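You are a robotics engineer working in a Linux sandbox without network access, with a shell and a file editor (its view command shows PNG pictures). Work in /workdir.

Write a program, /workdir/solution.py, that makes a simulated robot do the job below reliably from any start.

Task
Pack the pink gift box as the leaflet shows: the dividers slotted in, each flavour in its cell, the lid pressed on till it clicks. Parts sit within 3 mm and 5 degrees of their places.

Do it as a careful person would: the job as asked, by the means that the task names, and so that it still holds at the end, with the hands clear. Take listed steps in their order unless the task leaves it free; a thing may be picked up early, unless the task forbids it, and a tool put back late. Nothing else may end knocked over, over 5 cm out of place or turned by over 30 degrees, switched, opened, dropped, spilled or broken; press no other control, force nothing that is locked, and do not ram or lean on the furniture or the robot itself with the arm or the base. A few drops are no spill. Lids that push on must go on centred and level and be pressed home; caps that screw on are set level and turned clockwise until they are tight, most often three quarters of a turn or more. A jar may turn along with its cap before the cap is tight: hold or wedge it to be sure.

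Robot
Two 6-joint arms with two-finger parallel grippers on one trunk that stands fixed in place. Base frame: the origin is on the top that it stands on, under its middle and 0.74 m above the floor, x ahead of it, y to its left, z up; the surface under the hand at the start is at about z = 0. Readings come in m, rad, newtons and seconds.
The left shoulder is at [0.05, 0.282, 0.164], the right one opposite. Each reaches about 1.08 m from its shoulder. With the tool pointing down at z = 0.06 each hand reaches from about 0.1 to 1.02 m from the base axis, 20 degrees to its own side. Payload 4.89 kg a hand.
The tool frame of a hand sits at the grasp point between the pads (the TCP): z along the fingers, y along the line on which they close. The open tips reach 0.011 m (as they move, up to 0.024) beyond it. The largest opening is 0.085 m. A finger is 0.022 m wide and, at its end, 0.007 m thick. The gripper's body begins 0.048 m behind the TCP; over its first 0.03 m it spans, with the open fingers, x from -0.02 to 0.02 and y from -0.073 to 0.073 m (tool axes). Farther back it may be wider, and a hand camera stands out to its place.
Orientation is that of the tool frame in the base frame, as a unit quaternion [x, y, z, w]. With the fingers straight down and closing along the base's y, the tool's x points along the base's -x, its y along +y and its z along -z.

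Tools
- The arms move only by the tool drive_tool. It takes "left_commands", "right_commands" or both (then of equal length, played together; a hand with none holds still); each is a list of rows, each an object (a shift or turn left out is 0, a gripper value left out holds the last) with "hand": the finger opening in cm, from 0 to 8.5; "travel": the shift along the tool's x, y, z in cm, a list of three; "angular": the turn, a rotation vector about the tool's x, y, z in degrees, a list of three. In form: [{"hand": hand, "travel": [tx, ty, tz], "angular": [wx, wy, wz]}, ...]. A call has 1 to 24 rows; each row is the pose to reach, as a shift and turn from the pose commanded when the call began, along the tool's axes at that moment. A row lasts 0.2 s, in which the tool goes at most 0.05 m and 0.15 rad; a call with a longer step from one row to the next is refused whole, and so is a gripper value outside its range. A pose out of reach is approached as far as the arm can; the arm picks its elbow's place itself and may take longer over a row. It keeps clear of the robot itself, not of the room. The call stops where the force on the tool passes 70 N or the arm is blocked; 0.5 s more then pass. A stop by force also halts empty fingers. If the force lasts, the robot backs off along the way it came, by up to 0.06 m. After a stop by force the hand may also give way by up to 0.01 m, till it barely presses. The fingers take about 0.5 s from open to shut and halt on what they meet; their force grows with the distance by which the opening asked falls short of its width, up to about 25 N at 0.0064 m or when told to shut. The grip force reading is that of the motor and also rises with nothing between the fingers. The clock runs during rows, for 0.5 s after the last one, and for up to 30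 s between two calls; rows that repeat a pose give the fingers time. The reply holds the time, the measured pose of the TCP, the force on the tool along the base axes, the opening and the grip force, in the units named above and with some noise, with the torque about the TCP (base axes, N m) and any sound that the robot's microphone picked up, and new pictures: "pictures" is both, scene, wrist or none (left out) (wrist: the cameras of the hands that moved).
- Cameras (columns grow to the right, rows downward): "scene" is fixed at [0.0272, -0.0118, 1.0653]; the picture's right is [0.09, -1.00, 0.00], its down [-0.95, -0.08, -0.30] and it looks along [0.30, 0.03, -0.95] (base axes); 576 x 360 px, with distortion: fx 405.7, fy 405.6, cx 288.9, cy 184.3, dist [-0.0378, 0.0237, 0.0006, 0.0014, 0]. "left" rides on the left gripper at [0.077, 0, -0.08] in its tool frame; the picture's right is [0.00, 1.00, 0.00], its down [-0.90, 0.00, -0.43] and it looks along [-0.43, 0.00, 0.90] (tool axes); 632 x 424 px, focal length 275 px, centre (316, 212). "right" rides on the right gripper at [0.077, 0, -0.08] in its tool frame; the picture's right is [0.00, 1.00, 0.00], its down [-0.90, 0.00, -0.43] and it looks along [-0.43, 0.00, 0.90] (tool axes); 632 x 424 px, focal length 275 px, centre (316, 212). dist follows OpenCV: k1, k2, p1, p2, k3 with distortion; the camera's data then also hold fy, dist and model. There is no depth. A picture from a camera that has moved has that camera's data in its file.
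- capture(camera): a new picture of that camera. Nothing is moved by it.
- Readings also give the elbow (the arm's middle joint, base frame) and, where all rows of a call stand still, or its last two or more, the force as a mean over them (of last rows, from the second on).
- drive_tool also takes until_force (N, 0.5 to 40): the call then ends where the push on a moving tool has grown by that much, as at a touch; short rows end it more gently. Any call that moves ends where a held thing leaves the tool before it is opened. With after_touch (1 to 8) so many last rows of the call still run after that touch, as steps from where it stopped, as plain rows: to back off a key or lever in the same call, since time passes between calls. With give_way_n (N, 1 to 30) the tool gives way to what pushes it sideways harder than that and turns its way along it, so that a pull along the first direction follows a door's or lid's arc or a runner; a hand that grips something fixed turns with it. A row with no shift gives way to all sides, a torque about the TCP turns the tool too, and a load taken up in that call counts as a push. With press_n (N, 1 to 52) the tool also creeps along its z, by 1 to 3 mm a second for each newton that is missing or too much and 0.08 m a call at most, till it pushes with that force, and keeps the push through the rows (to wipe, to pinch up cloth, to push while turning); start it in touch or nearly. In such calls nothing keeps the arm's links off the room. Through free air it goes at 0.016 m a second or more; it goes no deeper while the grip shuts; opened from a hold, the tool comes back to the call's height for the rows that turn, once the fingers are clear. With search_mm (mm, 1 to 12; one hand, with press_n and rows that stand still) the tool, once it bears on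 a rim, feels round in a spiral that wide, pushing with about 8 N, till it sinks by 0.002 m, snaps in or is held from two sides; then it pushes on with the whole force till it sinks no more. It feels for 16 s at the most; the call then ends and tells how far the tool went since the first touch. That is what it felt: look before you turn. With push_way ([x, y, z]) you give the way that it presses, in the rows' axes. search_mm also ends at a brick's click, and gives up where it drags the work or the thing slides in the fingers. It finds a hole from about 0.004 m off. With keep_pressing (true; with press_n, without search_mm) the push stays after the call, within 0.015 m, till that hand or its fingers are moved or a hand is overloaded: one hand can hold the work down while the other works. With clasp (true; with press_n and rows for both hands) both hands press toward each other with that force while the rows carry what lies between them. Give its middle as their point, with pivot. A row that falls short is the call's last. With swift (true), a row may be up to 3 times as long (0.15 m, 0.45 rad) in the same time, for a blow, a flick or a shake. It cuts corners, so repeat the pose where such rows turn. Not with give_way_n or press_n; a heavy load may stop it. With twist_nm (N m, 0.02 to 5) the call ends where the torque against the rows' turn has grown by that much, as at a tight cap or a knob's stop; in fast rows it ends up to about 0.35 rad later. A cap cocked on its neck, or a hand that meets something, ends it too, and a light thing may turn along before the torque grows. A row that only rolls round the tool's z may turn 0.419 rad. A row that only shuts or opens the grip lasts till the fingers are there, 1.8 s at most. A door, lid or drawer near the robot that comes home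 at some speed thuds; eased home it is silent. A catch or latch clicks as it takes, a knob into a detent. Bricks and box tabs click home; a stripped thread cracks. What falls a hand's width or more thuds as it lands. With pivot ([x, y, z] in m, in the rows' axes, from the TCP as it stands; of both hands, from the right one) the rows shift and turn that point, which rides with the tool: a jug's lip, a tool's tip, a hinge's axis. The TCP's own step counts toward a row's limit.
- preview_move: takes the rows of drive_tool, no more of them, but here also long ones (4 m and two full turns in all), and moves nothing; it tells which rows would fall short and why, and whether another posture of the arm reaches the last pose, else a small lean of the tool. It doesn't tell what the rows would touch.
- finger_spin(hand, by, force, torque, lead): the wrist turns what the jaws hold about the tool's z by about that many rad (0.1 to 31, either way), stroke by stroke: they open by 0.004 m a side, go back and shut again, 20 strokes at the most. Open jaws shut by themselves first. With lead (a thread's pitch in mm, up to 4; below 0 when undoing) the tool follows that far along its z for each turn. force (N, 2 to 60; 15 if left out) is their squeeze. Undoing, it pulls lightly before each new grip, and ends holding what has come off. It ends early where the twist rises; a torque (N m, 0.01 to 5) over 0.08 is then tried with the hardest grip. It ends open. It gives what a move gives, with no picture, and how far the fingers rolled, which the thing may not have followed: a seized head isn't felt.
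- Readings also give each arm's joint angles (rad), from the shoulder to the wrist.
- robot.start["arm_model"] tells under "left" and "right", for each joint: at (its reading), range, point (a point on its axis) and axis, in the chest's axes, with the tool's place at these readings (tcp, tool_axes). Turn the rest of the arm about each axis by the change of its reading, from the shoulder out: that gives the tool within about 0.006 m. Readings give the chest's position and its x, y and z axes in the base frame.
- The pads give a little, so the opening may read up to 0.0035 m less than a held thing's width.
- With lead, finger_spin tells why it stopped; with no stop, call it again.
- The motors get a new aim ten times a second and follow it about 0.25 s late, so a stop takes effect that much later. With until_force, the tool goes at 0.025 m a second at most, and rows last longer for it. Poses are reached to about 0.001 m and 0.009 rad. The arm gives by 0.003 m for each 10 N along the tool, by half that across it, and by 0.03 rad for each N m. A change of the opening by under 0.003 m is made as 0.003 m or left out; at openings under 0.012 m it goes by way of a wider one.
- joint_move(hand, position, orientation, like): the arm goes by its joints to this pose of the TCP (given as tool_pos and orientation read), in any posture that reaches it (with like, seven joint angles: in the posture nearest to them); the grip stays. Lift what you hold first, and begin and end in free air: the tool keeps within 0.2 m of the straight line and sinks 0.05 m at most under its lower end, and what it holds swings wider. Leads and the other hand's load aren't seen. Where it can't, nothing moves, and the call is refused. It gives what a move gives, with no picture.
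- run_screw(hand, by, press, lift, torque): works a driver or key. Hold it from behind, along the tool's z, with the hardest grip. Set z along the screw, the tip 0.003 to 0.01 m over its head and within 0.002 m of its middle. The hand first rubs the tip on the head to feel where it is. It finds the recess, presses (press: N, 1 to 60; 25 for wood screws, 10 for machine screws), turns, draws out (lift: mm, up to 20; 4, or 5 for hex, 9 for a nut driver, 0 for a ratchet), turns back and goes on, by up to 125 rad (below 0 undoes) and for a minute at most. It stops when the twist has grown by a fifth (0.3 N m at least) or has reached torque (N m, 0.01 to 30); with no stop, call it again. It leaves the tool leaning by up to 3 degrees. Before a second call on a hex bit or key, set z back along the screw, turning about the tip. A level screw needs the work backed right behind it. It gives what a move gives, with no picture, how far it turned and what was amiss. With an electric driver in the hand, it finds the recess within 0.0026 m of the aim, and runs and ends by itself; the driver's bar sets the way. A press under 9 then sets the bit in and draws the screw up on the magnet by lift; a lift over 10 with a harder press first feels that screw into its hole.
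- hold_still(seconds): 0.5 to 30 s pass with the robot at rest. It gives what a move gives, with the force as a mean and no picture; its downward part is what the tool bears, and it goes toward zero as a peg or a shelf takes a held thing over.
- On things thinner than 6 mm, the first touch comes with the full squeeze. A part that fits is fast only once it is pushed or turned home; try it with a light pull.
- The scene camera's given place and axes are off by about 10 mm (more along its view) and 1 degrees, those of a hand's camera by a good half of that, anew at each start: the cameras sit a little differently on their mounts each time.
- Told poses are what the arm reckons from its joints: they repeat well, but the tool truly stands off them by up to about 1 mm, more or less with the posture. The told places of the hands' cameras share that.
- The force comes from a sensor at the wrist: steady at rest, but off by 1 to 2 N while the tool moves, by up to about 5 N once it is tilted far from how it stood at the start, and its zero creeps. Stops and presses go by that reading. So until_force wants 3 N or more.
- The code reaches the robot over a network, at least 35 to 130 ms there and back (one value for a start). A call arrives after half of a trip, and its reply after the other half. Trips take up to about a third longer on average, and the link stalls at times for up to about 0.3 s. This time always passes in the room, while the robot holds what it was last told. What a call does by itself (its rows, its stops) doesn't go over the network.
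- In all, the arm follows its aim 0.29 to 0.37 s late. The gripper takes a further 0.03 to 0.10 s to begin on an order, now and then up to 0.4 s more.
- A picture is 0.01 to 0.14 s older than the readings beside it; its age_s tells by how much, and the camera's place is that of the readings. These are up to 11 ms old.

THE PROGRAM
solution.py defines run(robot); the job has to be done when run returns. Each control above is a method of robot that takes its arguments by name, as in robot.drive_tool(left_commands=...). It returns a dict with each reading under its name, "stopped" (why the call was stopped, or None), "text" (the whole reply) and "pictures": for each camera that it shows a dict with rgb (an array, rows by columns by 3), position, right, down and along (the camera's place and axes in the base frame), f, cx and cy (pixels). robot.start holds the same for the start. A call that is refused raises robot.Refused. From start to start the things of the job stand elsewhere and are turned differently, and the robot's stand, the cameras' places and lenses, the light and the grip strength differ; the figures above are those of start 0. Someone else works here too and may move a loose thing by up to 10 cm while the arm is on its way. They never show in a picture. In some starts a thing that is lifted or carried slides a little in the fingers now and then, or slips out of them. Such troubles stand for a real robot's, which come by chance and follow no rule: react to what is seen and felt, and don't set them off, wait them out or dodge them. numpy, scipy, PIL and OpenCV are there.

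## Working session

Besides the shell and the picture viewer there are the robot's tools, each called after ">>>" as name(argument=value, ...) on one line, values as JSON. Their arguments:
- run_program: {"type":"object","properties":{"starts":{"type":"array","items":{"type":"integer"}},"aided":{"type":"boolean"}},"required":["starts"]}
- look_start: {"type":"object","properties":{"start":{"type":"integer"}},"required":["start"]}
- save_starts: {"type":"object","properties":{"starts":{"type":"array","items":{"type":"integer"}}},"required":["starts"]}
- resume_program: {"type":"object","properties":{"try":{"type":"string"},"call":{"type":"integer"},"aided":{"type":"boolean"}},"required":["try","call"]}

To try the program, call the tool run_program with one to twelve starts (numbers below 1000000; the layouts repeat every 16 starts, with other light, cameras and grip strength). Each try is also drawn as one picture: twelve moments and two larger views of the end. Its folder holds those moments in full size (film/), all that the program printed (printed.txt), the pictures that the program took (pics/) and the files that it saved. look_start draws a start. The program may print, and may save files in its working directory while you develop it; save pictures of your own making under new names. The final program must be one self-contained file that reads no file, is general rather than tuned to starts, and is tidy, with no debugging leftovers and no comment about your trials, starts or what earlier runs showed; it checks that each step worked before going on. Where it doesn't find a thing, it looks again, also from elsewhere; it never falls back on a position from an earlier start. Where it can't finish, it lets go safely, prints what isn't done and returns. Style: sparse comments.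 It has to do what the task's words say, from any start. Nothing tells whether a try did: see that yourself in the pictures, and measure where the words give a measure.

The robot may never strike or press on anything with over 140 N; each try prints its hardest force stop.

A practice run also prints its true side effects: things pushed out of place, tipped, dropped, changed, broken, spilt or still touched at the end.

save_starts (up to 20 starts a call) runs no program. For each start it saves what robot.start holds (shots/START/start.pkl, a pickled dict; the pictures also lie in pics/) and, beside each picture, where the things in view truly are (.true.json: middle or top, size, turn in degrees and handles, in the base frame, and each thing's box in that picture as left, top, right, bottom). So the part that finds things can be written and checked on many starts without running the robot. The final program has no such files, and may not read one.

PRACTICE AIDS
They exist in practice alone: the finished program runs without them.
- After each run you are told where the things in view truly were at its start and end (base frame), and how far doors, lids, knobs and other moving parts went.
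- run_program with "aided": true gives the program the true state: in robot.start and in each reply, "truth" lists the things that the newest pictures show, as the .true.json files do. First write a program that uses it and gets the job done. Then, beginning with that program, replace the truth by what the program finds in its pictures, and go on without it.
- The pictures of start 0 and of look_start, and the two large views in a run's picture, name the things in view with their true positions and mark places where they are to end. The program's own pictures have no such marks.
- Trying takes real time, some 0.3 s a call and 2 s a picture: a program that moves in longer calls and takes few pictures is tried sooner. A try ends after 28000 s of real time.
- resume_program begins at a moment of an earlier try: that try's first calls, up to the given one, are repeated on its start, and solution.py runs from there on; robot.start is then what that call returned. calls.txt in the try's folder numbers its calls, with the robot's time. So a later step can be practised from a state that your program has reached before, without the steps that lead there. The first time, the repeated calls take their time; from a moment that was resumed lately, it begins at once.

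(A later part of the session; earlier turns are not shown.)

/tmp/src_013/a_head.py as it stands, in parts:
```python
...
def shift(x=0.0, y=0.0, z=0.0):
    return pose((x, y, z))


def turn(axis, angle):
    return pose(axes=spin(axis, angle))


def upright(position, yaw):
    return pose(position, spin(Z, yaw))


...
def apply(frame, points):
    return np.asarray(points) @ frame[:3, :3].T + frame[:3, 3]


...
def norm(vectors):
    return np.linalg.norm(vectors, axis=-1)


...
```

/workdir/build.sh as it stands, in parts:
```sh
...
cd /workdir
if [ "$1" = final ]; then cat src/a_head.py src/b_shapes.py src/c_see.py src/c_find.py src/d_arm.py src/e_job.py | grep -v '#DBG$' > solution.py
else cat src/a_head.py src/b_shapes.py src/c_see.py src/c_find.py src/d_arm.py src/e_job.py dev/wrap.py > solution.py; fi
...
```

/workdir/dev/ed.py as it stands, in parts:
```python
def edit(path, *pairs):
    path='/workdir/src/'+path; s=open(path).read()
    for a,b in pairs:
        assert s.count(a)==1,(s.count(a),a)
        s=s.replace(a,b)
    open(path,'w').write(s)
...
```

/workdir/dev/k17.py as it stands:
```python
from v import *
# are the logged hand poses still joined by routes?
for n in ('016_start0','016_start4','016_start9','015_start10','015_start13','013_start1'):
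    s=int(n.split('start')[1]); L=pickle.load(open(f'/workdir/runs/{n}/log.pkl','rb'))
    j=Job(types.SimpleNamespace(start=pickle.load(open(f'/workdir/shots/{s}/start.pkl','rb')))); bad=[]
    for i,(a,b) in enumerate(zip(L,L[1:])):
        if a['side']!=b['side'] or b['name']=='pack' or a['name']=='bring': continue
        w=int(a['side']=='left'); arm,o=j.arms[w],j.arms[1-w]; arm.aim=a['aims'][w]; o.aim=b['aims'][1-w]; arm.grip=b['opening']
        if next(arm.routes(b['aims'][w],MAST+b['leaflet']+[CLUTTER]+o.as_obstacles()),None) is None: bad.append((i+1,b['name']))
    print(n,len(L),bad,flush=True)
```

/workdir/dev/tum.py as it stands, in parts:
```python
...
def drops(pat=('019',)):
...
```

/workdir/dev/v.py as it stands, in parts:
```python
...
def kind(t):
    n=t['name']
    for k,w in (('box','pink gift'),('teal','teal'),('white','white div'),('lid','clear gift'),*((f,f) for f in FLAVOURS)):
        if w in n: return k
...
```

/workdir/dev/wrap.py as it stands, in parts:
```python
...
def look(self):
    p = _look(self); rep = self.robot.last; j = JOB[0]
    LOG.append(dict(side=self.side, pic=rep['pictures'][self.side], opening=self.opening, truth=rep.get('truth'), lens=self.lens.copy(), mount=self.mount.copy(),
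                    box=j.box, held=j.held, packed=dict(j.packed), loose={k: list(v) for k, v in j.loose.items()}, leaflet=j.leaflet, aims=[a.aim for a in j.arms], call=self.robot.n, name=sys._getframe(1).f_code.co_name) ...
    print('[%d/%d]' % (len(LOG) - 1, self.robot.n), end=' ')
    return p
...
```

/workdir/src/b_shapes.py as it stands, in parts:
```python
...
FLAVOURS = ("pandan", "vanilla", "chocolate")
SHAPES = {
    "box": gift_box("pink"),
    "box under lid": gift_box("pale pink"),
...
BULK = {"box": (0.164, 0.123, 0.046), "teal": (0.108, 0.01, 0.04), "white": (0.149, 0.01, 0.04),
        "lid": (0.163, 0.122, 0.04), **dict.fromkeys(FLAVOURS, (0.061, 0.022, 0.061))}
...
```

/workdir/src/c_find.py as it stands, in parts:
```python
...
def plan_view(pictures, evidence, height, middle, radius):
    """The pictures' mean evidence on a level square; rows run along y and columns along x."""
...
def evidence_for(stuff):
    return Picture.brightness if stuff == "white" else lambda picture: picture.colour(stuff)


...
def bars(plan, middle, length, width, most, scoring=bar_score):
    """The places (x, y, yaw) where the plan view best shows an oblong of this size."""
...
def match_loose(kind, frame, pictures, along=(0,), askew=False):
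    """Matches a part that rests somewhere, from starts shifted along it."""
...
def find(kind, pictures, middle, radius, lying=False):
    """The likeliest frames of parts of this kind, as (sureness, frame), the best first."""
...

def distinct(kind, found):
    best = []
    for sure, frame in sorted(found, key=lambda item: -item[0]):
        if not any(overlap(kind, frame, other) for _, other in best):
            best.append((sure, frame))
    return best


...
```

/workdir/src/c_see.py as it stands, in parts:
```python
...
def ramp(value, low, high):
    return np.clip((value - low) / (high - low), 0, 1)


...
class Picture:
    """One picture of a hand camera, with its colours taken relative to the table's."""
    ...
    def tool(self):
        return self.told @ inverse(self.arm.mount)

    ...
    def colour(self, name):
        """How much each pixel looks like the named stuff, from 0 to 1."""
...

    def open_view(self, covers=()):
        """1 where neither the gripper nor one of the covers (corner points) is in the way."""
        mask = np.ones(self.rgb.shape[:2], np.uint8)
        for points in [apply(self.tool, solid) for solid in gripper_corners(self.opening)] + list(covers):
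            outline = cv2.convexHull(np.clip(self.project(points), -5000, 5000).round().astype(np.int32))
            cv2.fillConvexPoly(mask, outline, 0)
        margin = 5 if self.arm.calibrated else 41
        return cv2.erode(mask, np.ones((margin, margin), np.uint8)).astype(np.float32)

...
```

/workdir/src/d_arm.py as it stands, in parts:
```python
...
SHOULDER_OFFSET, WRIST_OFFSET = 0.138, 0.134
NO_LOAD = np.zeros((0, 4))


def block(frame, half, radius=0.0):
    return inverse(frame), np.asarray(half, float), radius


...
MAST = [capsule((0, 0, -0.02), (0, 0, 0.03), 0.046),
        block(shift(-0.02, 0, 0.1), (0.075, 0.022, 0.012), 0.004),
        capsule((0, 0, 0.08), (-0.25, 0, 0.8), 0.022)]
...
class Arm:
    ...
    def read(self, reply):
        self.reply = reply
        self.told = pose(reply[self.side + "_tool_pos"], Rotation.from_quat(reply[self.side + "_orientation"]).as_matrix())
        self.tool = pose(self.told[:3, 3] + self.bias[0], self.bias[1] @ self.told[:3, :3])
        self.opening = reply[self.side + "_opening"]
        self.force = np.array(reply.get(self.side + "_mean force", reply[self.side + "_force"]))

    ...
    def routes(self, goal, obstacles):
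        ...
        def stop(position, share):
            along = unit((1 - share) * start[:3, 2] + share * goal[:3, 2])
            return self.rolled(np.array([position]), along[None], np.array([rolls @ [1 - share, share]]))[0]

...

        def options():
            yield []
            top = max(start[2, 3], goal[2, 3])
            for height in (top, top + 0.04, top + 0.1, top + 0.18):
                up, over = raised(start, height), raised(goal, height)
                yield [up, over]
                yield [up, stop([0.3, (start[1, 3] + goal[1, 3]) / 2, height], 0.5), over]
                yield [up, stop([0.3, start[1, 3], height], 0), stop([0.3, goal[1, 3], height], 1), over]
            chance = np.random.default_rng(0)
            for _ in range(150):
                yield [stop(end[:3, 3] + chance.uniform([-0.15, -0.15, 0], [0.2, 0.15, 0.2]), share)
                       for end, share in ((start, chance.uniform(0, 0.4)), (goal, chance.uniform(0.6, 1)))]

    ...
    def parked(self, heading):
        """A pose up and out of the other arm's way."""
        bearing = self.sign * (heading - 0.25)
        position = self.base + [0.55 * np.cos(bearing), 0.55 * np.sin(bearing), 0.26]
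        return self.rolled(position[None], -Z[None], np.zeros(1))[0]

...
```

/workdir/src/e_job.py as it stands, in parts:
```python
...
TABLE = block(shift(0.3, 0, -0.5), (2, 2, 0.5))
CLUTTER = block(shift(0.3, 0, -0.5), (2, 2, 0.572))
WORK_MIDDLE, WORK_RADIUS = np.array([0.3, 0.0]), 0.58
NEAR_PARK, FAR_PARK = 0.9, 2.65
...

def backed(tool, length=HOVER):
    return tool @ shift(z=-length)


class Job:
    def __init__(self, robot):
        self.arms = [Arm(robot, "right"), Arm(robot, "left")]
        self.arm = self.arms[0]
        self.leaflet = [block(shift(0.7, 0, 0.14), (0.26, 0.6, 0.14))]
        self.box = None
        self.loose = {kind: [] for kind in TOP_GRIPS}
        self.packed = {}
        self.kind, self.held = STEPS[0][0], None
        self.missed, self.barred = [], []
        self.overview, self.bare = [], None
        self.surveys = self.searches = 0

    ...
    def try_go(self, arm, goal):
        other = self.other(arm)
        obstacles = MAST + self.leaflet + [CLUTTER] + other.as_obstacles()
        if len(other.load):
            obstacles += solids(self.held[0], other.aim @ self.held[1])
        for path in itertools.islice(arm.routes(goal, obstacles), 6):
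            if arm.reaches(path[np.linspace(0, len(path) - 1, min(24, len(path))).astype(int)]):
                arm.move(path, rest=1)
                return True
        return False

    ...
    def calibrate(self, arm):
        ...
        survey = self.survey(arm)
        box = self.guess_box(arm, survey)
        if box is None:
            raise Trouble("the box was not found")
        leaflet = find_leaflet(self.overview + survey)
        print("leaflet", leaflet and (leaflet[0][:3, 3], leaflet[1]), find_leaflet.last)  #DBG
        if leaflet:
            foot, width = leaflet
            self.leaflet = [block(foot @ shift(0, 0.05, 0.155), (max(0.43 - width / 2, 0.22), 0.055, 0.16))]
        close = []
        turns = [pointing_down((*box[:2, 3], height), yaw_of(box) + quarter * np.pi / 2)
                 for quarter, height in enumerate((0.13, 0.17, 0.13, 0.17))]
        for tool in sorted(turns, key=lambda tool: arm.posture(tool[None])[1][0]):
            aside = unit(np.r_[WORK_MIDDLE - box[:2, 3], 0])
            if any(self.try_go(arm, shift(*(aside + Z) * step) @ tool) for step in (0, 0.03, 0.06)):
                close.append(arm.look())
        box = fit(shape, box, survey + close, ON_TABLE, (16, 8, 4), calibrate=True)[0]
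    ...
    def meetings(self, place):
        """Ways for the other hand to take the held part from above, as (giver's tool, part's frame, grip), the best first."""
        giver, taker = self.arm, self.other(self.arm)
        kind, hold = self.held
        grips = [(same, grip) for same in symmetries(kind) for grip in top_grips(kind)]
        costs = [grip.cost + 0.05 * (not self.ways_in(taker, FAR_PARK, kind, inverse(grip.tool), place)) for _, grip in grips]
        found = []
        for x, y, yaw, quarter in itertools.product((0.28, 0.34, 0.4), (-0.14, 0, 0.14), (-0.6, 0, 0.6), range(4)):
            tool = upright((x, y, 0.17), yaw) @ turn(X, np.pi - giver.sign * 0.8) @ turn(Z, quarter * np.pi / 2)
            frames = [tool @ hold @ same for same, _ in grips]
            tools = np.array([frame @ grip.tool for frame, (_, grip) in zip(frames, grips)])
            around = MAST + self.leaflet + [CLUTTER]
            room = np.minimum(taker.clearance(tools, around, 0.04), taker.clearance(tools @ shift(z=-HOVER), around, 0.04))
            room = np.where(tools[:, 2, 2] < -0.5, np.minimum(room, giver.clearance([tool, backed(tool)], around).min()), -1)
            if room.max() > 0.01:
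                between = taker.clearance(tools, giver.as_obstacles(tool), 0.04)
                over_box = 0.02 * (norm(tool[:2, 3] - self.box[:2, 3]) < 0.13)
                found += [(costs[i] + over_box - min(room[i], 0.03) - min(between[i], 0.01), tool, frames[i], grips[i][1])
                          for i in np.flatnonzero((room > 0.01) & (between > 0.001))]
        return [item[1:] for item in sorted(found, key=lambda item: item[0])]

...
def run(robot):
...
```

View /tmp/a.png

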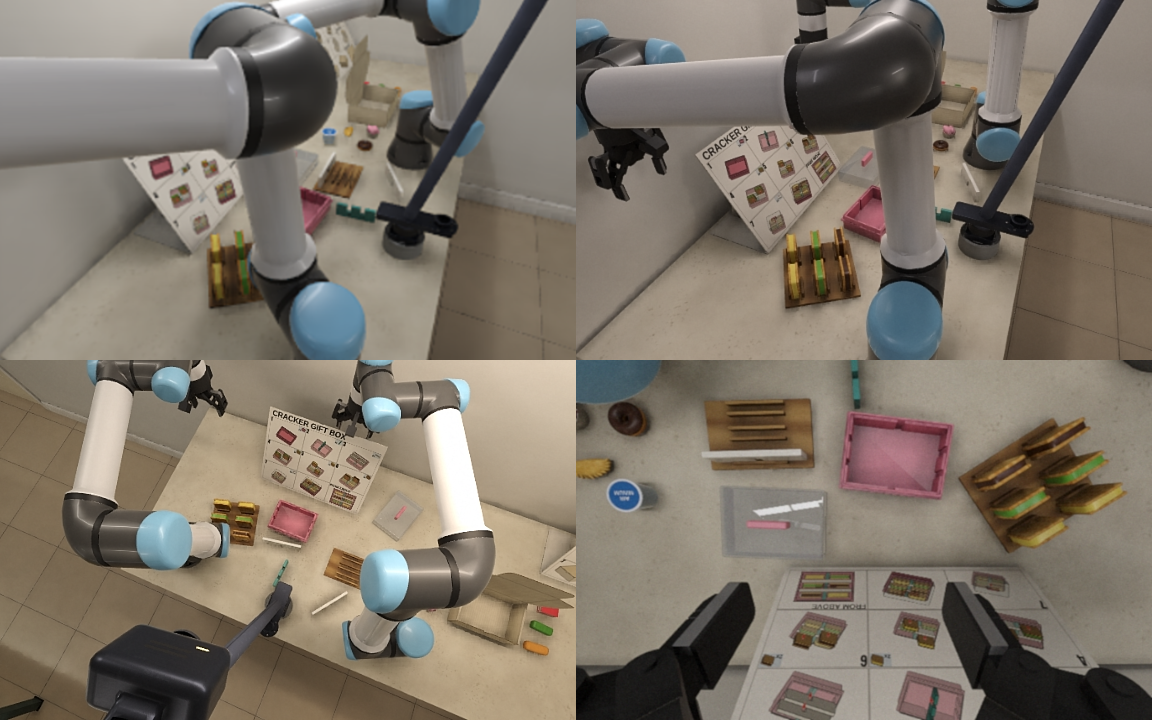

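```bash
cd /workdir/dev && grep -h "^.*leaflet (" ../runs/01[69]*/out.txt | sed 's/.*leaflet//' | awk 'NR%2==0' | cut -c1-60 | head -12 | tr '\n' ';'; python - <<'EOF'
from ed import *
import re
edit('d_arm.py',
('''        bearing = self.sign * (heading - 0.25)
        position = self.base + [0.55 * np.cos(bearing), 0.55 * np.sin(bearing), 0.26]
''','''        bearing = self.sign * (heading - 0.3)
        position = self.base + [TUCKED * np.cos(bearing), TUCKED * np.sin(bearing), 0.26]
'''),
('''NO_LOAD = np.zeros((0, 4))
''','''TUCKED = 0.45
NO_LOAD = np.zeros((0, 4))
'''),
('''        def options():
''','''        def drawn_in(tool, share):
            offset = (tool[:3, 3] - self.base) * (1, 1, 0)
            return stop(tool[:3, 3] - offset * max(0, 1 - TUCKED / norm(offset)), share)

        def options():
'''),
('''                yield [up, over]
''','''                yield [up, over]
                yield [up, drawn_in(up, 0), drawn_in(over, 1), over]
'''))
edit('e_job.py',
('''CLUTTER = block(shift(0.3, 0, -0.5), (2, 2, 0.572))
''','''# Room left for whatever stands on the table: low things in the work area, tall ones to its sides.
CLUTTER = [block(shift(0.3, 0, -0.5), (2, 2, 0.572))] + [block(shift(0.6, side), (0.4, 0.42, 0.3)) for side in (-1, 1)]
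'''),
('''def backed(tool''','''def wall(x):
    return block(shift(x + 1), (1, 2, 2))


def backed(tool'''),
('''[block(shift(0.7, 0, 0.14), (0.26, 0.6, 0.14))]''','''[block(shift(0.7, 0, 0.14), (0.26, 0.6, 0.14)), wall(0.63)]'''),
('''(max(0.43 - width / 2, 0.22), 0.055, 0.16))]''','''(max(0.43 - width / 2, 0.22), 0.055, 0.16)),
                            wall(foot[0, 3] + 0.19)]'''),
('''obstacles = MAST + self.leaflet + [CLUTTER] + other''','''obstacles = MAST + self.leaflet + CLUTTER + other'''),
('''around = MAST + self.leaflet + [CLUTTER]''','''around = MAST + self.leaflet + CLUTTER'''))
s=open('/workdir/src/e_job.py').read().replace('self.leaflet','self.behind'); open('/workdir/src/e_job.py','w').write(s)
s=open('wrap.py').read().replace('j.leaflet','j.behind'); open('wrap.py','w').write(s)
edit('c_find.py',
('''def distinct(kind, found):''','''def find_tumbled(kind, pictures, middle, radius):
    """Like find, for a part that may have come to rest aslant or on top of something."""
    shape, found = SHAPES[kind], []
    length, thick = shape.size[:2]
    tilts = [np.eye(4)] + [turn(axis, side * angle) for axis, angle in ((X, 0.5), (Y, 0.03 / length)) for side in (-1, 1)]
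    flat = shift(0, shape.top / 2, -thick / 2) @ turn(X, np.pi / 2)
    sides = [(shape.stuff[-2], min(thick, 0.012), shape.top, [shift(z=-shape.top)]),
             (shape.stuff[0], shape.top, thick, [flat] if kind in FLAVOURS else [flat, turn(Z, np.pi) @ flat])]
    for (stuff, width, top, rests), lift in itertools.product(sides[:1 if kind == "lid" else 2], (0.008, 0.024, 0.042)):
        evidence = Picture.baked if stuff == "biscuit" else evidence_for(stuff)
        for x, y, yaw in bars(plan_view(pictures, evidence, top + lift, middle, radius), middle, length, width, 4):
            found += [match_loose(kind, upright((x, y, top + lift), yaw) @ tilt @ rest, pictures, askew=True)
                      for tilt, rest in itertools.product(tilts, rests)]
    return [match_loose(kind, frame, pictures, askew=True) for _, frame in distinct(kind, found)[:6]]


def distinct(kind, found):'''))
edit('c_see.py',
('''    def open_view(self''','''    def baked(self):
        """High on biscuit, which is lighter than the wooden racks."""
        return self.colour("biscuit") * ramp(self.rgb[..., 0], 0.4, 1.0)

    def open_view(self'''))
EOF
sed -i "s/b\['leaflet'\]+\[CLUTTER\]/b['leaflet'][:1]+[wall(0.63 if i<8 else 0.66)]+CLUTTER/; s/o.aim=b\['aims'\]\[1-w\]/o.aim=o.parked(FAR_PARK if b['aims'][1-w][0,3]<0 else NEAR_PARK)/" k17.py
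cat > tum2.py <<'EOF'
from tum import *
import sys
for s in drops(sys.argv[1].split(',')):
    if len(s.Q)>3 or not s.t: continue
    if len(sys.argv)>2 and s.t['tilt'] in (0,90) and s.t['foot_top_z'][0]<0.01 and s.t['foot_top_z'][1]<0.07: continue
    t0=time.time(); m=s.fell[:2]
    A=find(s.kind,s.Q,m,0.2)+(find(s.kind,s.Q,m,0.2,True) if s.kind!='lid' else [])
    B=find_tumbled(s.kind,s.Q,m,0.2)
    allc={tuple(t['centre']):kind(t) for q in s.Q for t in q.log['truth'] if kind(t)}
    def d(F):
        out=[]
        for sure,f in distinct(s.kind,F)[:3]:
            if sure<0.25: continue
            c=apply(f,[0,0,BULK[s.kind][2]/2 if s.kind!='lid' else 0.0315]); n=min(allc,key=lambda x:norm(x-c))
            out.append('%.2f:%s%.0f'%(sure,'*' if list(n)==s.t['centre'] else allc[n][0],1000*norm(n-c))+(' t%.0f'%np.degrees(np.arccos(abs(f[2,1 if s.kind in FLAVOURS else 2]))) if list(n)==s.t['centre'] else ''))
        return ' '.join(out)
    print(s.run[4:],s.i,s.kind[:4],s.t['tilt'],s.t['foot_top_z'],'| A',d(A),'| B',d(B),'| %.0fs'%(time.time()-t0),flush=True)
EOF
(python k17.py > /tmp/k17.txt 2>&1 &) ; timeout 560 python tum2.py 019 odd; cat /tmp/k17.txt
```

```text
 (array([0.51, 0.03, 0.  ]), 0.3192115479965777) (591, 353, ; (array([ 0.52, -0.03, -0.  ]), 0.3711272834348346) (278, 16; (array([ 0.52, -0.01, -0.  ]), 0.3673572613048257) (294, 17; (array([ 0.52, -0.08, -0.  ]), 0.34924443775831515) (656, 3; (array([ 0.52, -0.06, -0.  ]), 0.3383041946609285) (196, 11; (array([0.51, 0.03, 0.  ]), 0.2995646511205405) (539, 361, ; (array([ 0.51, -0.04,  0.  ]), 0.35131487803323963) (405, 2; (array([ 0.51,  0.02, -0.  ]), 0.337089873310199) (307, 163; (array([ 0.44,  0.02, -0.  ]), 0.30758000920084744) (883, 6; (array([ 0.47,  0.03, -0.  ]), 0.3818467320063784) (642, 45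; (array([ 0.51,  0.04, -0.  ]), 0.3300831766402009) (634, 39; (array([ 0.48,  0.  , -0.  ]), 0.3587461574817502) (651, 39;start12 18 vani 24 [0.0, 0.044] | A 0.87:v3 0.57:*12 t0 0.31:c35 | B 0.79:*4 t14 0.76:v8 0.51:c35 | 4s
016_start0 78 []
016_start4 93 []
016_start9 81 []
015_start10 109 []
015_start13 76 []
013_start1 89 []Traceback (most recent call last):
  File "/workdir/dev/tum2.py", line 8, in <module>
    B=find_tumbled(s.kind,s.Q,m,0.2)
  File "c_find", line 142, in find_tumbled
  File "c_find", line 101, in match_loose
  File "c_find", line 82, in best_match
  File "c_find", line 75, in match
  File "c_see", line 188, in fit
  File "c_see", line 143, in snap_to_edges
  File "c_see", line 70, in colour
KeyError: np.str_('')
```

```bash
cd /workdir && ls && wc -l src/* && cat src/a_head.py src/b_shapes.py
```

```text
__pycache__
build.sh
dev
pics
runs
shots
solution.py
src
start0
summ.py
   76 src/a_head.py
   97 src/b_shapes.py
  189 src/c_find.py
  213 src/c_see.py
  257 src/d_arm.py
  713 src/e_job.py
 1545 total
"""Packs the pink gift box: teal divider, white dividers, crackers by flavour, lid."""
import collections
import copy
import itertools

import cv2
import numpy as np
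from scipy import ndimage
from scipy.spatial.transform import Rotation

X, Y, Z = np.eye(3)


class Trouble(Exception):
    """A step could not be done."""


def spin(axis, angle):
    return Rotation.from_rotvec(np.asarray(axis, float) * angle).as_matrix()


def pose(position=(0, 0, 0), axes=np.eye(3)):
    out = np.eye(4)
    out[:3, :3], out[:3, 3] = axes, position
    return out


def shift(x=0.0, y=0.0, z=0.0):
    return pose((x, y, z))


def turn(axis, angle):
    return pose(axes=spin(axis, angle))


def upright(position, yaw):
    return pose(position, spin(Z, yaw))


def pointing_down(position, yaw, lean=0.0):
    return upright(position, yaw) @ turn(Y, np.pi + lean)


def inverse(frame):
    return pose(-frame[:3, :3].T @ frame[:3, 3], frame[:3, :3].T)


def apply(frame, points):
    return np.asarray(points) @ frame[:3, :3].T + frame[:3, 3]


def yaw_of(frame):
    return np.arctan2(frame[1, 0], frame[0, 0])


def rotvec(frame):
    return Rotation.from_matrix(frame[:3, :3]).as_rotvec()


def norm(vectors):
    return np.linalg.norm(vectors, axis=-1)


def unit(vectors):
    return vectors / np.maximum(norm(vectors), 1e-12)[..., None]


def gap(a, b):
    """Distance and angle between two frames."""
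    return norm(a[:3, 3] - b[:3, 3]), norm(rotvec(inverse(a) @ b))


def blend(a, b, share):
    return pose(a[:3, 3] + share * (b[:3, 3] - a[:3, 3]), a[:3, :3] @ spin(rotvec(inverse(a) @ b), share))


# ---------------------------------------------------------------- the parts

def corners(low, high):
    return np.array(list(itertools.product(*zip(low, high))))


def slab(length, width, bottom, top, stuff, x=0.0, y=0.0):
    return (x - length / 2, y - width / 2, bottom), (x + length / 2, y + width / 2, top), stuff


class Shape:
    """A part as a union of blocks; x runs along it and z points up from the middle of its foot."""

    def __init__(self, blocks, spacing=0.003, creased=False):
        self.creased, self.hidden, self.unchecked = creased, -1.0, ()
        self.low, self.high = (np.array([item[i] for item in blocks]) for i in (0, 1))
        names = [item[2] for item in blocks]
        self.stuff = np.array(names + [""])
        self.rank = np.array([len(names) - names.index(name) for name in names] + [0])
        self.size = self.high.max(0) - self.low.min(0)
        self.top = self.high[:, 2].max()
        self.corners = corners(self.low.min(0), self.high.max(0))
        self.middle = self.corners.mean(0)
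        points, tangents = [], []
        for low, high, name in zip(self.low, self.high, names):
            for a, b in itertools.combinations(corners(low, high), 2):
                along, length = unit(b - a), norm(b - a)
                if np.count_nonzero(along) == 1 and length > 0.004 and name not in FLAVOURS:
                    count, inset = max(6, round(length / spacing)), min(0.003, 0.35 * length) * along
                    points += list(np.linspace(a + inset, b - inset, count))
                    tangents += [along] * count
        self.points, self.tangents = np.array(points), np.array(tangents)

    def above(self, height):
        """The shape without what a rack or the box hides."""
        part, kept = copy.copy(self), self.points[:, 2] > height
        part.points, part.tangents, part.hidden = self.points[kept], self.tangents[kept], height
        return part

    def in_hand(self):
        """The shape from close by, where a divider's creases are faint and a filling glares."""
        part = copy.copy(self)
        part.creased, part.unchecked = self.stuff[0] == "biscuit", FLAVOURS
        return part

    def cast(self, eye, rays):
        """The first block that each ray meets (-1 for none), the axis of the face it meets, and how far off."""
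        rays = np.where(np.abs(rays) < 1e-9, 1e-9, rays)[:, None]
        first, second = (self.low - eye) / rays, (self.high - eye) / rays
        entry = np.minimum(first, second)
        far = np.where((entry.max(2) < np.maximum(first, second).min(2)) & (entry.max(2) > 0), entry.max(2), np.inf)
        hit, rows = far.argmin(1), np.arange(len(far))
        return np.where(np.isfinite(far.min(1)), hit, -1), entry[rows, hit].argmax(1), far.min(1)


def cracker(flavour):
    biscuits = [slab(0.0595, 0.0048, 0, 0.0605, "biscuit", y=side * 0.00805) for side in (-1, 1)]
    filling = [slab(0.0566 - 2 * a, 0.0113, 0.002 + b, 0.0586 - b, flavour) for a, b in ((0, 0.006), (0.002, 0.002), (0.006, 0))]
    return Shape(biscuits + filling, creased=True)


def gift_box(stuff):
    return Shape([slab(0.156, 0.1151, 0.042, 0.045, stuff), slab(0.1641, 0.1231, 0.0321, 0.0328, stuff),
                  slab(0.1537, 0.1127, 0, 0.042, stuff)], spacing=0.005)


FLAVOURS = ("pandan", "vanilla", "chocolate")
SHAPES = {
    "box": gift_box("pink"),
    "box under lid": gift_box("pale pink"),
    "teal": Shape([slab(0.1075, 0.0093, 0, 0.0184, "teal"), slab(0.0245, 0.0093, 0.017, 0.0392, "teal")]
                  + [slab(0.029, 0.0093, 0.017, 0.0392, "teal", side * 0.03925) for side in (-1, 1)]),
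    "white": Shape([slab(0.1485, 0.0098, 0.02, 0.0392, "white")]
                   + [slab(0.0685, 0.0098, 0, 0.022, "white", side * 0.04) for side in (-1, 1)], creased=True),
    "lid": Shape([slab(0.0583, 0.0113, 0.0406, 0.0623, "pink")], spacing=0.002),
    **{flavour: cracker(flavour) for flavour in FLAVOURS}}
BULK = {"box": (0.164, 0.123, 0.046), "teal": (0.108, 0.01, 0.04), "white": (0.149, 0.01, 0.04),
        "lid": (0.163, 0.122, 0.04), **dict.fromkeys(FLAVOURS, (0.061, 0.022, 0.061))}


def symmetries(kind):
    """The turns that leave a part as it is."""
    centre = shift(*SHAPES[kind].middle)
    return [centre @ turn(Y, quarter * np.pi / 2) @ turn(Z, flip) @ inverse(centre)
            for quarter in range(4 if kind in FLAVOURS else 1) for flip in (0, np.pi)]


# The leaflet's steps, each with the part's place in the box's frame.
FLOOR, RIM, LID_SEAT = 0.004, 0.046, 0.034
FROM_ABOVE = (("vanilla", "chocolate"), ("chocolate", "pandan"), ("pandan", "vanilla"))
STEPS = ([("teal", upright((0, 0, FLOOR), np.pi / 2))]
         + [("white", shift(0, side * 0.0185, FLOOR)) for side in (-1, 1)]
         + [(flavour, shift(0.0765 * (row.index(flavour) - 0.5), 0.037 * (1 - number), FLOOR))
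            for flavour in FLAVOURS for number, row in enumerate(FROM_ABOVE) if flavour in row]
         + [("lid", shift(z=LID_SEAT))])
```

```bash
cd /workdir && cat src/c_see.py
```

```text
# ---------------------------------------------------------------- seeing

TABLE_TINT = np.array([1.0, 0.96, 0.87], np.float32)
HUES = {"pink": (353, 17, 0.2), "pale pink": (357, 19, 0.06), "teal": (158, 33, 0.11), "pandan": (95, 27, 0.22),
        "vanilla": (56, 11, 0.3), "biscuit": (35, 9, 0.38), "chocolate": (12, 16, 0.14)}
EDGE_TINTS = {"pink": (1, -1.04, 0), "pale pink": (2.5, -2.6, 0), "teal": (-1.4, 1, 0.5)}


def told_camera(shot):
    return pose(shot["position"], Rotation.from_matrix(np.c_[shot["right"], shot["down"], shot["along"]]).as_matrix())


def ramp(value, low, high):
    return np.clip((value - low) / (high - low), 0, 1)


def sample(image, pixels):
    pixels = np.asarray(pixels, np.float32)
    grid = pixels.reshape(len(pixels), -1, 2)
    values = cv2.remap(image, grid, None, cv2.INTER_LINEAR, borderMode=cv2.BORDER_CONSTANT)
    return values.reshape(pixels.shape[:-1] + image.shape[2:])


def gripper_corners(opening):
    half, reach = opening / 2, finger_reach(opening)
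    solids = [corners((-0.038, -0.04, -0.1), (0.038, 0.04, -0.066))]
    for side in ([1, 1, 1], [1, -1, 1]):
        pad = corners((-0.011, half, reach - 0.04), (0.011, half + 0.011, reach - 0.001))
        link = corners((-0.014, half - 0.001, reach - 0.06), (0.014, half + 0.023, reach - 0.034))
        root = corners((-0.02, 0.008, -0.09), (0.02, 0.045 + 0.35 * half, -0.07))
        solids += [np.vstack([pad, link]) * side, np.vstack([link, root]) * side]
    return solids


class Picture:
    """One picture of a hand camera, with its colours taken relative to the table's."""

    def __init__(self, arm, shot, opening):
        self.arm, self.told, self.opening = arm, told_camera(shot), opening
        self.focal, self.middle = shot["f"], np.array([shot["cx"], shot["cy"]]) - 0.5
        rgb = cv2.GaussianBlur(shot["rgb"].astype(np.float32), (0, 0), 0.7)
        few = rgb[::4, ::4].reshape(-1, 3)
        pale = few[(few.min(1) > 0.62 * few.max(1)) & (few.max(1) > 0.5 * np.percentile(few.max(1), 90))]
        self.rgb = rgb / np.median(pale if len(pale) > 200 else few, 0) * TABLE_TINT
        self.maps = {}

    @property
    def camera(self):
        return self.told @ self.arm.lens

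    @property
    def tool(self):
        return self.told @ inverse(self.arm.mount)

    def project(self, points, camera=None):
        local = apply(inverse(self.camera if camera is None else camera), points)
        return self.middle + self.focal * local[..., :2] / np.maximum(local[..., 2:], 1e-3)

    def rays(self, pixels):
        flat = (pixels - self.middle) / self.focal
        return np.concatenate([flat, np.ones_like(flat[..., :1])], -1) @ self.camera[:3, :3].T

    def colour(self, name):
        """How much each pixel looks like the named stuff, from 0 to 1."""
        if name not in self.maps:
            hue, strength, light = cv2.split(cv2.cvtColor(self.rgb, cv2.COLOR_RGB2HSV))
            if name == "white":
                likeness = ramp(strength, 0.3, 0.2) * ramp(light, 0.3, 0.45)
            else:
                middle, spread, least = HUES[name]
                off = np.abs((hue - middle + 180) % 360 - 180)
                likeness = ramp(off, spread + 3, spread - 3) * ramp(strength, least - 0.06, least + 0.06) * ramp(light, 0.08, 0.14)
                if name == "chocolate":
                    likeness *= ramp(light, 0.9, 0.7) * ramp(strength, 0.8, 0.66)
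            self.maps[name] = likeness.astype(np.float32)
        return self.maps[name]

    def brightness(self):
        """High where a pixel is lighter and less yellow than the table."""
        return 3 * np.clip(self.rgb[..., 2], 0.75, 1.15) + 3 * np.clip(self.rgb[..., 2] - self.rgb[..., 0], -0.15, 0)

    def baked(self):
        """High on biscuit, which is lighter than the wooden racks."""
        return self.colour("biscuit") * ramp(self.rgb[..., 0], 0.4, 1.0)

    def open_view(self, covers=()):
        """1 where neither the gripper nor one of the covers (corner points) is in the way."""
        mask = np.ones(self.rgb.shape[:2], np.uint8)
        for points in [apply(self.tool, solid) for solid in gripper_corners(self.opening)] + list(covers):
            outline = cv2.convexHull(np.clip(self.project(points), -5000, 5000).round().astype(np.int32))
            cv2.fillConvexPoly(mask, outline, 0)
        margin = 5 if self.arm.calibrated else 41
        return cv2.erode(mask, np.ones((margin, margin), np.uint8)).astype(np.float32)

    def shows(self, point):
        return sample(self.open_view(), self.project(point[None]))[0] > 0.99

    def edges(self, shape, frame, mask):
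        """Points on the shape's visible edges, their outward normals in the picture, and what lies inside."""
        points = apply(frame, shape.points)
        pixels = self.project(points)
        along = self.project(points + 0.001 * shape.tangents @ frame[:3, :3].T) - pixels
        normals = unit(along) @ [[0, 1], [-1, 0]]
        eye = apply(inverse(frame), self.camera[:3, 3])
        (a, a_face, a_far), (b, b_face, b_far) = (
            shape.cast(eye, self.rays(pixels + side * normals) @ frame[:3, :3]) for side in (-0.6, 0.6))
        depth = apply(inverse(self.camera), points)[:, 2]
        a_top, b_top = (face == np.abs(frame[2, :3]).argmax() for face in (a_face, b_face))
        swap = (shape.rank[b] > shape.rank[a]) | ((shape.rank[b] == shape.rank[a]) & b_top & ~a_top)
        normals[swap] *= -1
        inner, on_top = np.where(swap, b, a), np.where(swap, b_top, a_top)
        differ = (shape.stuff[a] != shape.stuff[b]) | (shape.creased & (a_top != b_top))
        seen = np.maximum(a_far, b_far) > depth - 0.002
        keep = differ & seen & (sample(mask, pixels) > 0.99) & (norm(along) > 0.25 * self.focal * 0.001 / np.abs(depth))
        return shape.points[keep], pixels[keep], normals[keep], shape.stuff[inner[keep]], on_top[keep]

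    def faces(self, shape, frame, mask):
        """Pixels that the shape should fill, with the stuff at each."""
        outline = self.project(apply(frame, shape.corners))
        low, high = np.maximum(outline.min(0), 0), np.minimum(outline.max(0), mask.shape[::-1])
        pixels = low + np.random.default_rng(0).random((700, 2)) * np.maximum(high - low, 0)
        eye, rays = apply(inverse(frame), self.camera[:3, 3]), self.rays(pixels) @ frame[:3, :3]
        hit, _, far = shape.cast(eye, rays)
        keep = (hit >= 0) & (eye[2] + np.minimum(far, 9) * rays[:, 2] > shape.hidden) & (sample(mask, pixels) > 0.99)
        return pixels[keep], shape.stuff[hit[keep]]

    def snap_to_edges(self, shape, frame, mask, reach):
        """For each visible edge point: where the picture shows it along its normal, and how clearly."""
        points, pixels, normals, stuff, on_top = self.edges(shape, frame, mask)
        if not len(points):
            return points, pixels, normals, np.zeros(0)
        offsets = np.arange(-reach - 2.5, reach + 2.6, 0.5)
        lines = pixels[:, None] + offsets[:, None] * normals[:, None]
        sideways = (normals @ [[0, 1], [-1, 0]])[:, None]
        profile = np.mean([sample(self.rgb, lines + step * sideways) for step in (-2, -1, 0, 1, 2)], 0)
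        change = profile[:, 6:-4] - profile[:, 4:-6]
        slope = norm(change)
        fits = sample(mask, lines)[:, 10:] * sample(mask, lines)[:, :-10]
        for name in set(stuff):
            mine = stuff == name
            if name in EDGE_TINTS:
                slope[mine] = np.maximum(-change[mine] @ EDGE_TINTS[name], 0)
            like = sample(self.colour(name), lines[mine])
            inside, outside = np.maximum(like[:, :-10], like[:, 2:-8]), np.minimum(like[:, 10:], like[:, 8:-2])
            top, darker = on_top[mine, None], change[mine][..., 2 if name == "white" else 0] < 0
            by_colour = ramp(inside - outside, 0, 0.6)
            if name == "white":
                fits[mine] *= inside * np.where(top & ~darker, 0.25, 1)
            elif name == "biscuit":
                fits[mine] *= np.maximum(by_colour, 0.8 * inside * (top & darker))
            else:
                fits[mine] *= by_colour
        merit = fits * slope / (slope + np.where(stuff == "white", 0.02, 0.06)[:, None])
        at = np.argmax(merit * (1 - 0.3 * (offsets[5:-5] / reach) ** 2), 1)
        rows = np.arange(len(at))
        clear = merit[rows, at]
        for _ in range(3):
            at = np.clip(at, 1, slope.shape[1] - 2)
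            at = at - 1 + np.argmax([slope[rows, at - 1], slope[rows, at], slope[rows, at + 1]], 0)
        clear *= (at > 0) & (at < slope.shape[1] - 1)
        at = np.clip(at, 1, slope.shape[1] - 2)
        before, peak, after = (slope[rows, at + step] for step in (-1, 0, 1))
        fine = np.clip(0.5 * (after - before) / np.maximum(2 * peak - before - after, 1e-6), -1, 1)
        return points, pixels + (offsets[5:-5][at] + 0.5 * fine)[:, None] * normals, normals, clear


def nudge(change):
    return pose(change[:3], Rotation.from_rotvec(change[3:6]).as_matrix())


def no_covers(picture):
    return ()


def fit(shape, frame, pictures, slack, reaches=(8, 5, 3, 2), covers=no_covers, calibrate=False):
    """Moves the frame till the shape's edges lie on those in the pictures.

    slack holds the expected error along and about the frame's axes; covers gives what hides the shape in a
    picture. With calibrate the camera's mount is solved too. Returns the frame and the share of visible edge
    points that were found where they belong.
    """
    spread = np.r_[slack, np.array([0.006, 0.006, 0.012, 0.01, 0.01, 0.01]) * calibrate]
    free = np.flatnonzero(spread)
    change, start, arm = np.zeros(12), frame, pictures[0].arm
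    lens = arm.lens
    masks = [picture.open_view(covers(picture)) for picture in pictures]
    for reach in reaches:
        found = [picture.snap_to_edges(shape, frame, mask, reach) for picture, mask in zip(pictures, masks)]
        clear = np.concatenate([edge[3] for edge in found])
        if len(clear) < min(12, len(free)):
            return start, 0.0

        def misses(trial):
            moved, bent = start @ nudge(trial), lens @ nudge(trial[6:])
            return np.concatenate([
                np.sum((picture.project(apply(moved, points), picture.told @ bent if calibrate else None)
                        - pixels) * normals, 1) for picture, (points, pixels, normals, _) in zip(pictures, found)])

        miss = misses(change)
        slopes = np.stack([(misses(change + 1e-5 * np.eye(12)[i]) - miss) / 1e-5 for i in free], 1)
        step = np.zeros(len(free))
        for scale in (reach, reach / 2, reach / 3, reach / 4, reach / 4):
            weights = clear ** 2 / (1 + ((miss + slopes @ step) / scale) ** 2) ** 2
            step = -np.linalg.solve(slopes.T * weights @ slopes + np.diag(spread[free] ** -2.0),
                                    slopes.T @ (weights * miss) + change[free] / spread[free] ** 2)
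        change[free] += step
        frame = start @ nudge(change)
        if calibrate:
            arm.lens = lens @ nudge(change[6:])
    fit.last = (found, miss + slopes @ step, clear, slopes, weights)  #DBG
    return frame, float(np.mean(ramp(clear, 0.15, 0.45) * ramp(np.abs(miss + slopes @ step), 1.6, 0.8)))
```

```bash
cd /workdir && cat src/c_find.py
```

```text
# ---------------------------------------------------------------- finding

CELL = 0.002


def plan_view(pictures, evidence, height, middle, radius):
    """The pictures' mean evidence on a level square; rows run along y and columns along x."""
    steps = np.arange(-round(radius / CELL), round(radius / CELL) + 1) * CELL
    points = np.stack(np.broadcast_arrays(middle[0] + steps, middle[1] + steps[:, None], height), -1)
    total, count = np.zeros((2, len(steps), len(steps)), np.float32)
    for picture in pictures:
        pixels = picture.project(points)
        seen = sample(picture.open_view(), pixels) > 0.99
        total += seen * sample(evidence(picture), pixels)
        count += seen
    return np.where(count > 0, total / np.maximum(count, 1), np.nan)


def evidence_for(stuff):
    return Picture.brightness if stuff == "white" else lambda picture: picture.colour(stuff)


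def bar_score(view, length, width):
    """How well a solid bar along the columns stands out at each cell; the view holds evidence and where it is known."""
    third, across = round(length / 3 / CELL), round((width / 2 + 0.005) / CELL)
    core, strip = (cv2.blur(view, (third | 1, rows | 1)) for rows in (round(0.7 * width / CELL), 3))
    known = (core[..., 1] > 0.5) & (strip[..., 1] > 0.5)
    core, strip = (mean[..., 0] / np.maximum(mean[..., 1], 0.01) for mean in (core, strip))
    ridge = known * (core - np.maximum(np.roll(strip, across, 0), np.roll(strip, -across, 0)))
    parts = np.array([np.roll(ridge, third * k, 1) for k in range(-2, 3)])
    return (parts[1:4].min(0) + parts[1:4].mean(0) - np.maximum(parts[::4].max(0), 0)) / 2


def rim_score(view, length, width):
    steps = np.abs(np.arange(-50, 51) * CELL)
    beyond = np.maximum(steps - length / 2, steps[:, None] - width / 2)
    rim, around = np.abs(beyond + 0.007) < 0.004, np.abs(beyond - 0.011) < 0.004
    return cv2.filter2D(view[..., 0], -1, (rim / rim.sum() - around / around.sum()).astype(np.float32))


def bars(plan, middle, length, width, most, scoring=bar_score):
    """The places (x, y, yaw) where the plan view best shows an oblong of this size."""
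    view, centre = np.dstack([np.nan_to_num(plan), np.isfinite(plan)]).astype(np.float32), (len(plan) - 1) / 2
    peaks = []
    for yaw in np.linspace(0, np.pi, 36, endpoint=False):
        warp = cv2.getRotationMatrix2D((centre, centre), np.degrees(yaw), 1)
        score = scoring(cv2.warpAffine(view, warp, plan.shape), length, width)
        for row, column in np.argwhere((score > 0.05) & (score == cv2.dilate(score, np.ones((9, 15))))):
            place = middle[:2] + spin(Z, yaw)[:2, :2] @ [column - centre, row - centre] * CELL
            peaks.append((score[row, column], *place, yaw))
    best = []
    for peak in sorted(peaks, reverse=True):
        if len(best) < most and all(np.hypot(peak[1] - other[1], peak[2] - other[2]) > max(0.025, length / 4) for other in best):
            best.append(peak)
    bars.last = best  #DBG
    return [peak[1:] for peak in best]


def is_lying(frame):
    return bool(abs(frame[2, 1]) > 0.6)


def likeness(shape, frame, pictures, covers=no_covers):
    """How well the colours inside the shape's outline agree with it; a lying cracker hides its filling."""
    shares = {}
    for picture in pictures:
        pixels, stuff = picture.faces(shape, frame, picture.open_view(covers(picture)))
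        for name in set(stuff) - set(FLAVOURS if is_lying(frame) else shape.unchecked):
            shares.setdefault(name, []).extend(sample(picture.colour(name), pixels[stuff == name]).ravel())
    return min((np.mean(values) for values in shares.values()), default=0.0)


def match(shape, frame, pictures, slack, covers=no_covers):
    """How sure it is, from 0 to 1, that the shape is near the frame, and its fitted frame."""
    frame, quality = fit(shape, frame, pictures, slack, covers=covers)
    match.last = quality, likeness(shape, frame, pictures, covers)  #DBG
    return quality * ramp(likeness(shape, frame, pictures, covers), 0.15, 0.6), frame


def best_match(shape, starts, pictures, slack, covers=no_covers):
    """The best match from several starts, with a leaning to the first."""
    found = [match(shape, start, pictures, slack, covers) for start in starts]
    return max(found, key=lambda item: item[0] - np.dot(gap(item[1], starts[0]), (6, 0.1)))


def is_askew(frame):
    return np.abs(frame[2, :3]).max() < 0.985 or frame[2, 3] > 0.03


def match_loose(kind, frame, pictures, along=(0,), askew=False):
    """Matches a part that rests somewhere, from starts shifted along it."""
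    shape, slack = SHAPES[kind], (0.01, 0.01, 0.004, 0.01, 0.05, 0.1)
    if askew:
        slack = 0.01, 0.01, 0.01, 0.15, 0.15, 0.15
    elif kind == "lid":
        slack = 0.01, 0.01, 0, 0, 0, 0.1
    elif is_lying(frame):
        slack = 0.01, 0.002, 0.01, 0.02, 0.1, 0.02
    elif kind in FLAVOURS:
        shape, slack = shape.above(0.02), (0.01, 0.01, 0.003, 0.01, 0.01, 0.1)
    sure, frame = best_match(shape, [frame @ shift(step) for step in along], pictures, slack)
    return sure, shift(z=max(0, -apply(frame, shape.corners)[:, 2].min()) * (kind != "lid")) @ frame


def middle_of(kind, frame):
    return apply(frame, SHAPES[kind].middle)


def overlap(kind, a, b):
    """Whether two frames would put parts of this kind into each other."""
    spine = apply(inverse(a) @ b, np.linspace(-0.5, 0.5, 9)[:, None] * X * BULK[kind] + SHAPES[kind].middle)
    return (np.abs(spine - SHAPES[kind].middle) < np.add(BULK[kind], 0.016) / 2).all(1).any()


def find(kind, pictures, middle, radius, lying=False):
    """The likeliest frames of parts of this kind, as (sureness, frame), the best first."""
    shape = SHAPES[kind]
    length, thick = shape.size[:2]
    if lying:
        stuff, width, height = shape.stuff[0], shape.top, thick
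        rests = [turn(Z, flip) @ shift(0, width / 2, thick / 2) @ turn(X, np.pi / 2) for flip in (0, np.pi)]
    else:
        foot = 0.008 if kind in FLAVOURS else 0
        stuff, width, height = shape.stuff[-2], 0.012 if foot else thick, shape.top + foot
        rests = [shift(z=foot)]
    places = bars(plan_view(pictures, evidence_for(stuff), height, middle, radius), middle, length, width, 8)
    found = [match_loose(kind, upright((x, y, 0), yaw) @ rest, pictures) for x, y, yaw in places for rest in rests]
    return distinct(kind, found)


def find_tumbled(kind, pictures, middle, radius):
    """Like find, for a part that may have come to rest aslant or on top of something."""
    shape, found = SHAPES[kind], []
    length, thick = shape.size[:2]
    tilts = [np.eye(4)] + [turn(axis, side * angle) for axis, angle in ((X, 0.5), (Y, 0.03 / length)) for side in (-1, 1)]
    flat = shift(0, shape.top / 2, -thick / 2) @ turn(X, np.pi / 2)
    sides = [(shape.stuff[-2], min(thick, 0.012), shape.top, [shift(z=-shape.top)]),
             (shape.stuff[0], shape.top, thick, [flat] if kind in FLAVOURS else [flat, turn(Z, np.pi) @ flat])]
    for (stuff, width, top, rests), lift in itertools.product(sides[:1 if kind == "lid" else 2], (0.008, 0.024, 0.042)):
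        evidence = Picture.baked if stuff == "biscuit" else evidence_for(stuff)
        for x, y, yaw in bars(plan_view(pictures, evidence, top + lift, middle, radius), middle, length, width, 4):
            found += [match_loose(kind, upright((x, y, top + lift), yaw) @ tilt @ rest, pictures, askew=True)
                      for tilt, rest in itertools.product(tilts, rests)]
    return [match_loose(kind, frame, pictures, askew=True) for _, frame in distinct(kind, found)[:6]]


def distinct(kind, found):
    best = []
    for sure, frame in sorted(found, key=lambda item: -item[0]):
        if not any(overlap(kind, frame, other) for _, other in best):
            best.append((sure, frame))
    return best


def find_leaflet(pictures):
    """The frame of the leaflet's foot (x along it, z up its face) and its width, from its print seen twice."""
    finder, marks = cv2.SIFT_create(1200), []
    for picture in pictures:
        grey = np.clip(picture.rgb.mean(2) * 190, 0, 255).astype(np.uint8)
        spots, traits = finder.detectAndCompute(grey, picture.open_view().astype(np.uint8))
        if len(spots) > 1:
            marks.append((picture.camera[:3, 3], unit(picture.rays(np.array([spot.pt for spot in spots]))), traits))
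    points = [np.zeros((0, 3))]
    for (eye_a, rays_a, traits_a), (eye_b, rays_b, traits_b) in itertools.combinations(marks, 2):
        pairs = np.array([(first.queryIdx, first.trainIdx) for first, second in cv2.BFMatcher().knnMatch(traits_a, traits_b, 2)
                          if first.distance < 0.8 * second.distance], int).reshape(-1, 2)
        a, b = rays_a[pairs[:, 0]], rays_b[pairs[:, 1]]
        across = np.cross(a, b)
        on_a, on_b = (eye + ray * (np.sum(np.cross(eye_b - eye_a, other) * across, 1) / (norm(across) ** 2 + 1e-9))[:, None]
                      for eye, ray, other in ((eye_a, a, b), (eye_b, b, a)))
        points.append(on_a[(norm(on_a - on_b) < 0.003) & (norm(across) > 0.12) & (on_a[:, 2] > 0.02) & (on_a[:, 2] < 0.28)])
    points = np.vstack(points)
    best = np.zeros((0, 3)), None
    for three in points[np.random.default_rng(0).integers(len(points), size=(1500, 3))] if len(points) else ():
        normal = unit(np.cross(three[1] - three[0], three[2] - three[0]))
        on = points[np.abs((points - three[0]) @ normal) < 0.004]
        if 0.2 < abs(normal[2]) < 0.8 and np.sum(on[:, 2] > 0.075) > np.sum(best[0][:, 2] > 0.075):
            best = on, normal * np.sign(normal[2])
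    on, normal = best
    find_leaflet.last = len(on), np.sum(on[:, 2] > 0.075), len(points)  #DBG
    if np.sum(on[:, 2] > 0.075) < 8:
        return None
    along = unit(np.cross(Z, normal))
    up = np.cross(normal, along)
    ends = np.percentile(on[on[:, 2] > 0.075] @ along, [1, 99])
    foot = on.mean(0) - up * on[:, 2].mean() / up[2] + along * (ends.mean() - on.mean(0) @ along)
    return pose(foot, np.c_[along, -normal, up]), ends[1] - ends[0]
```

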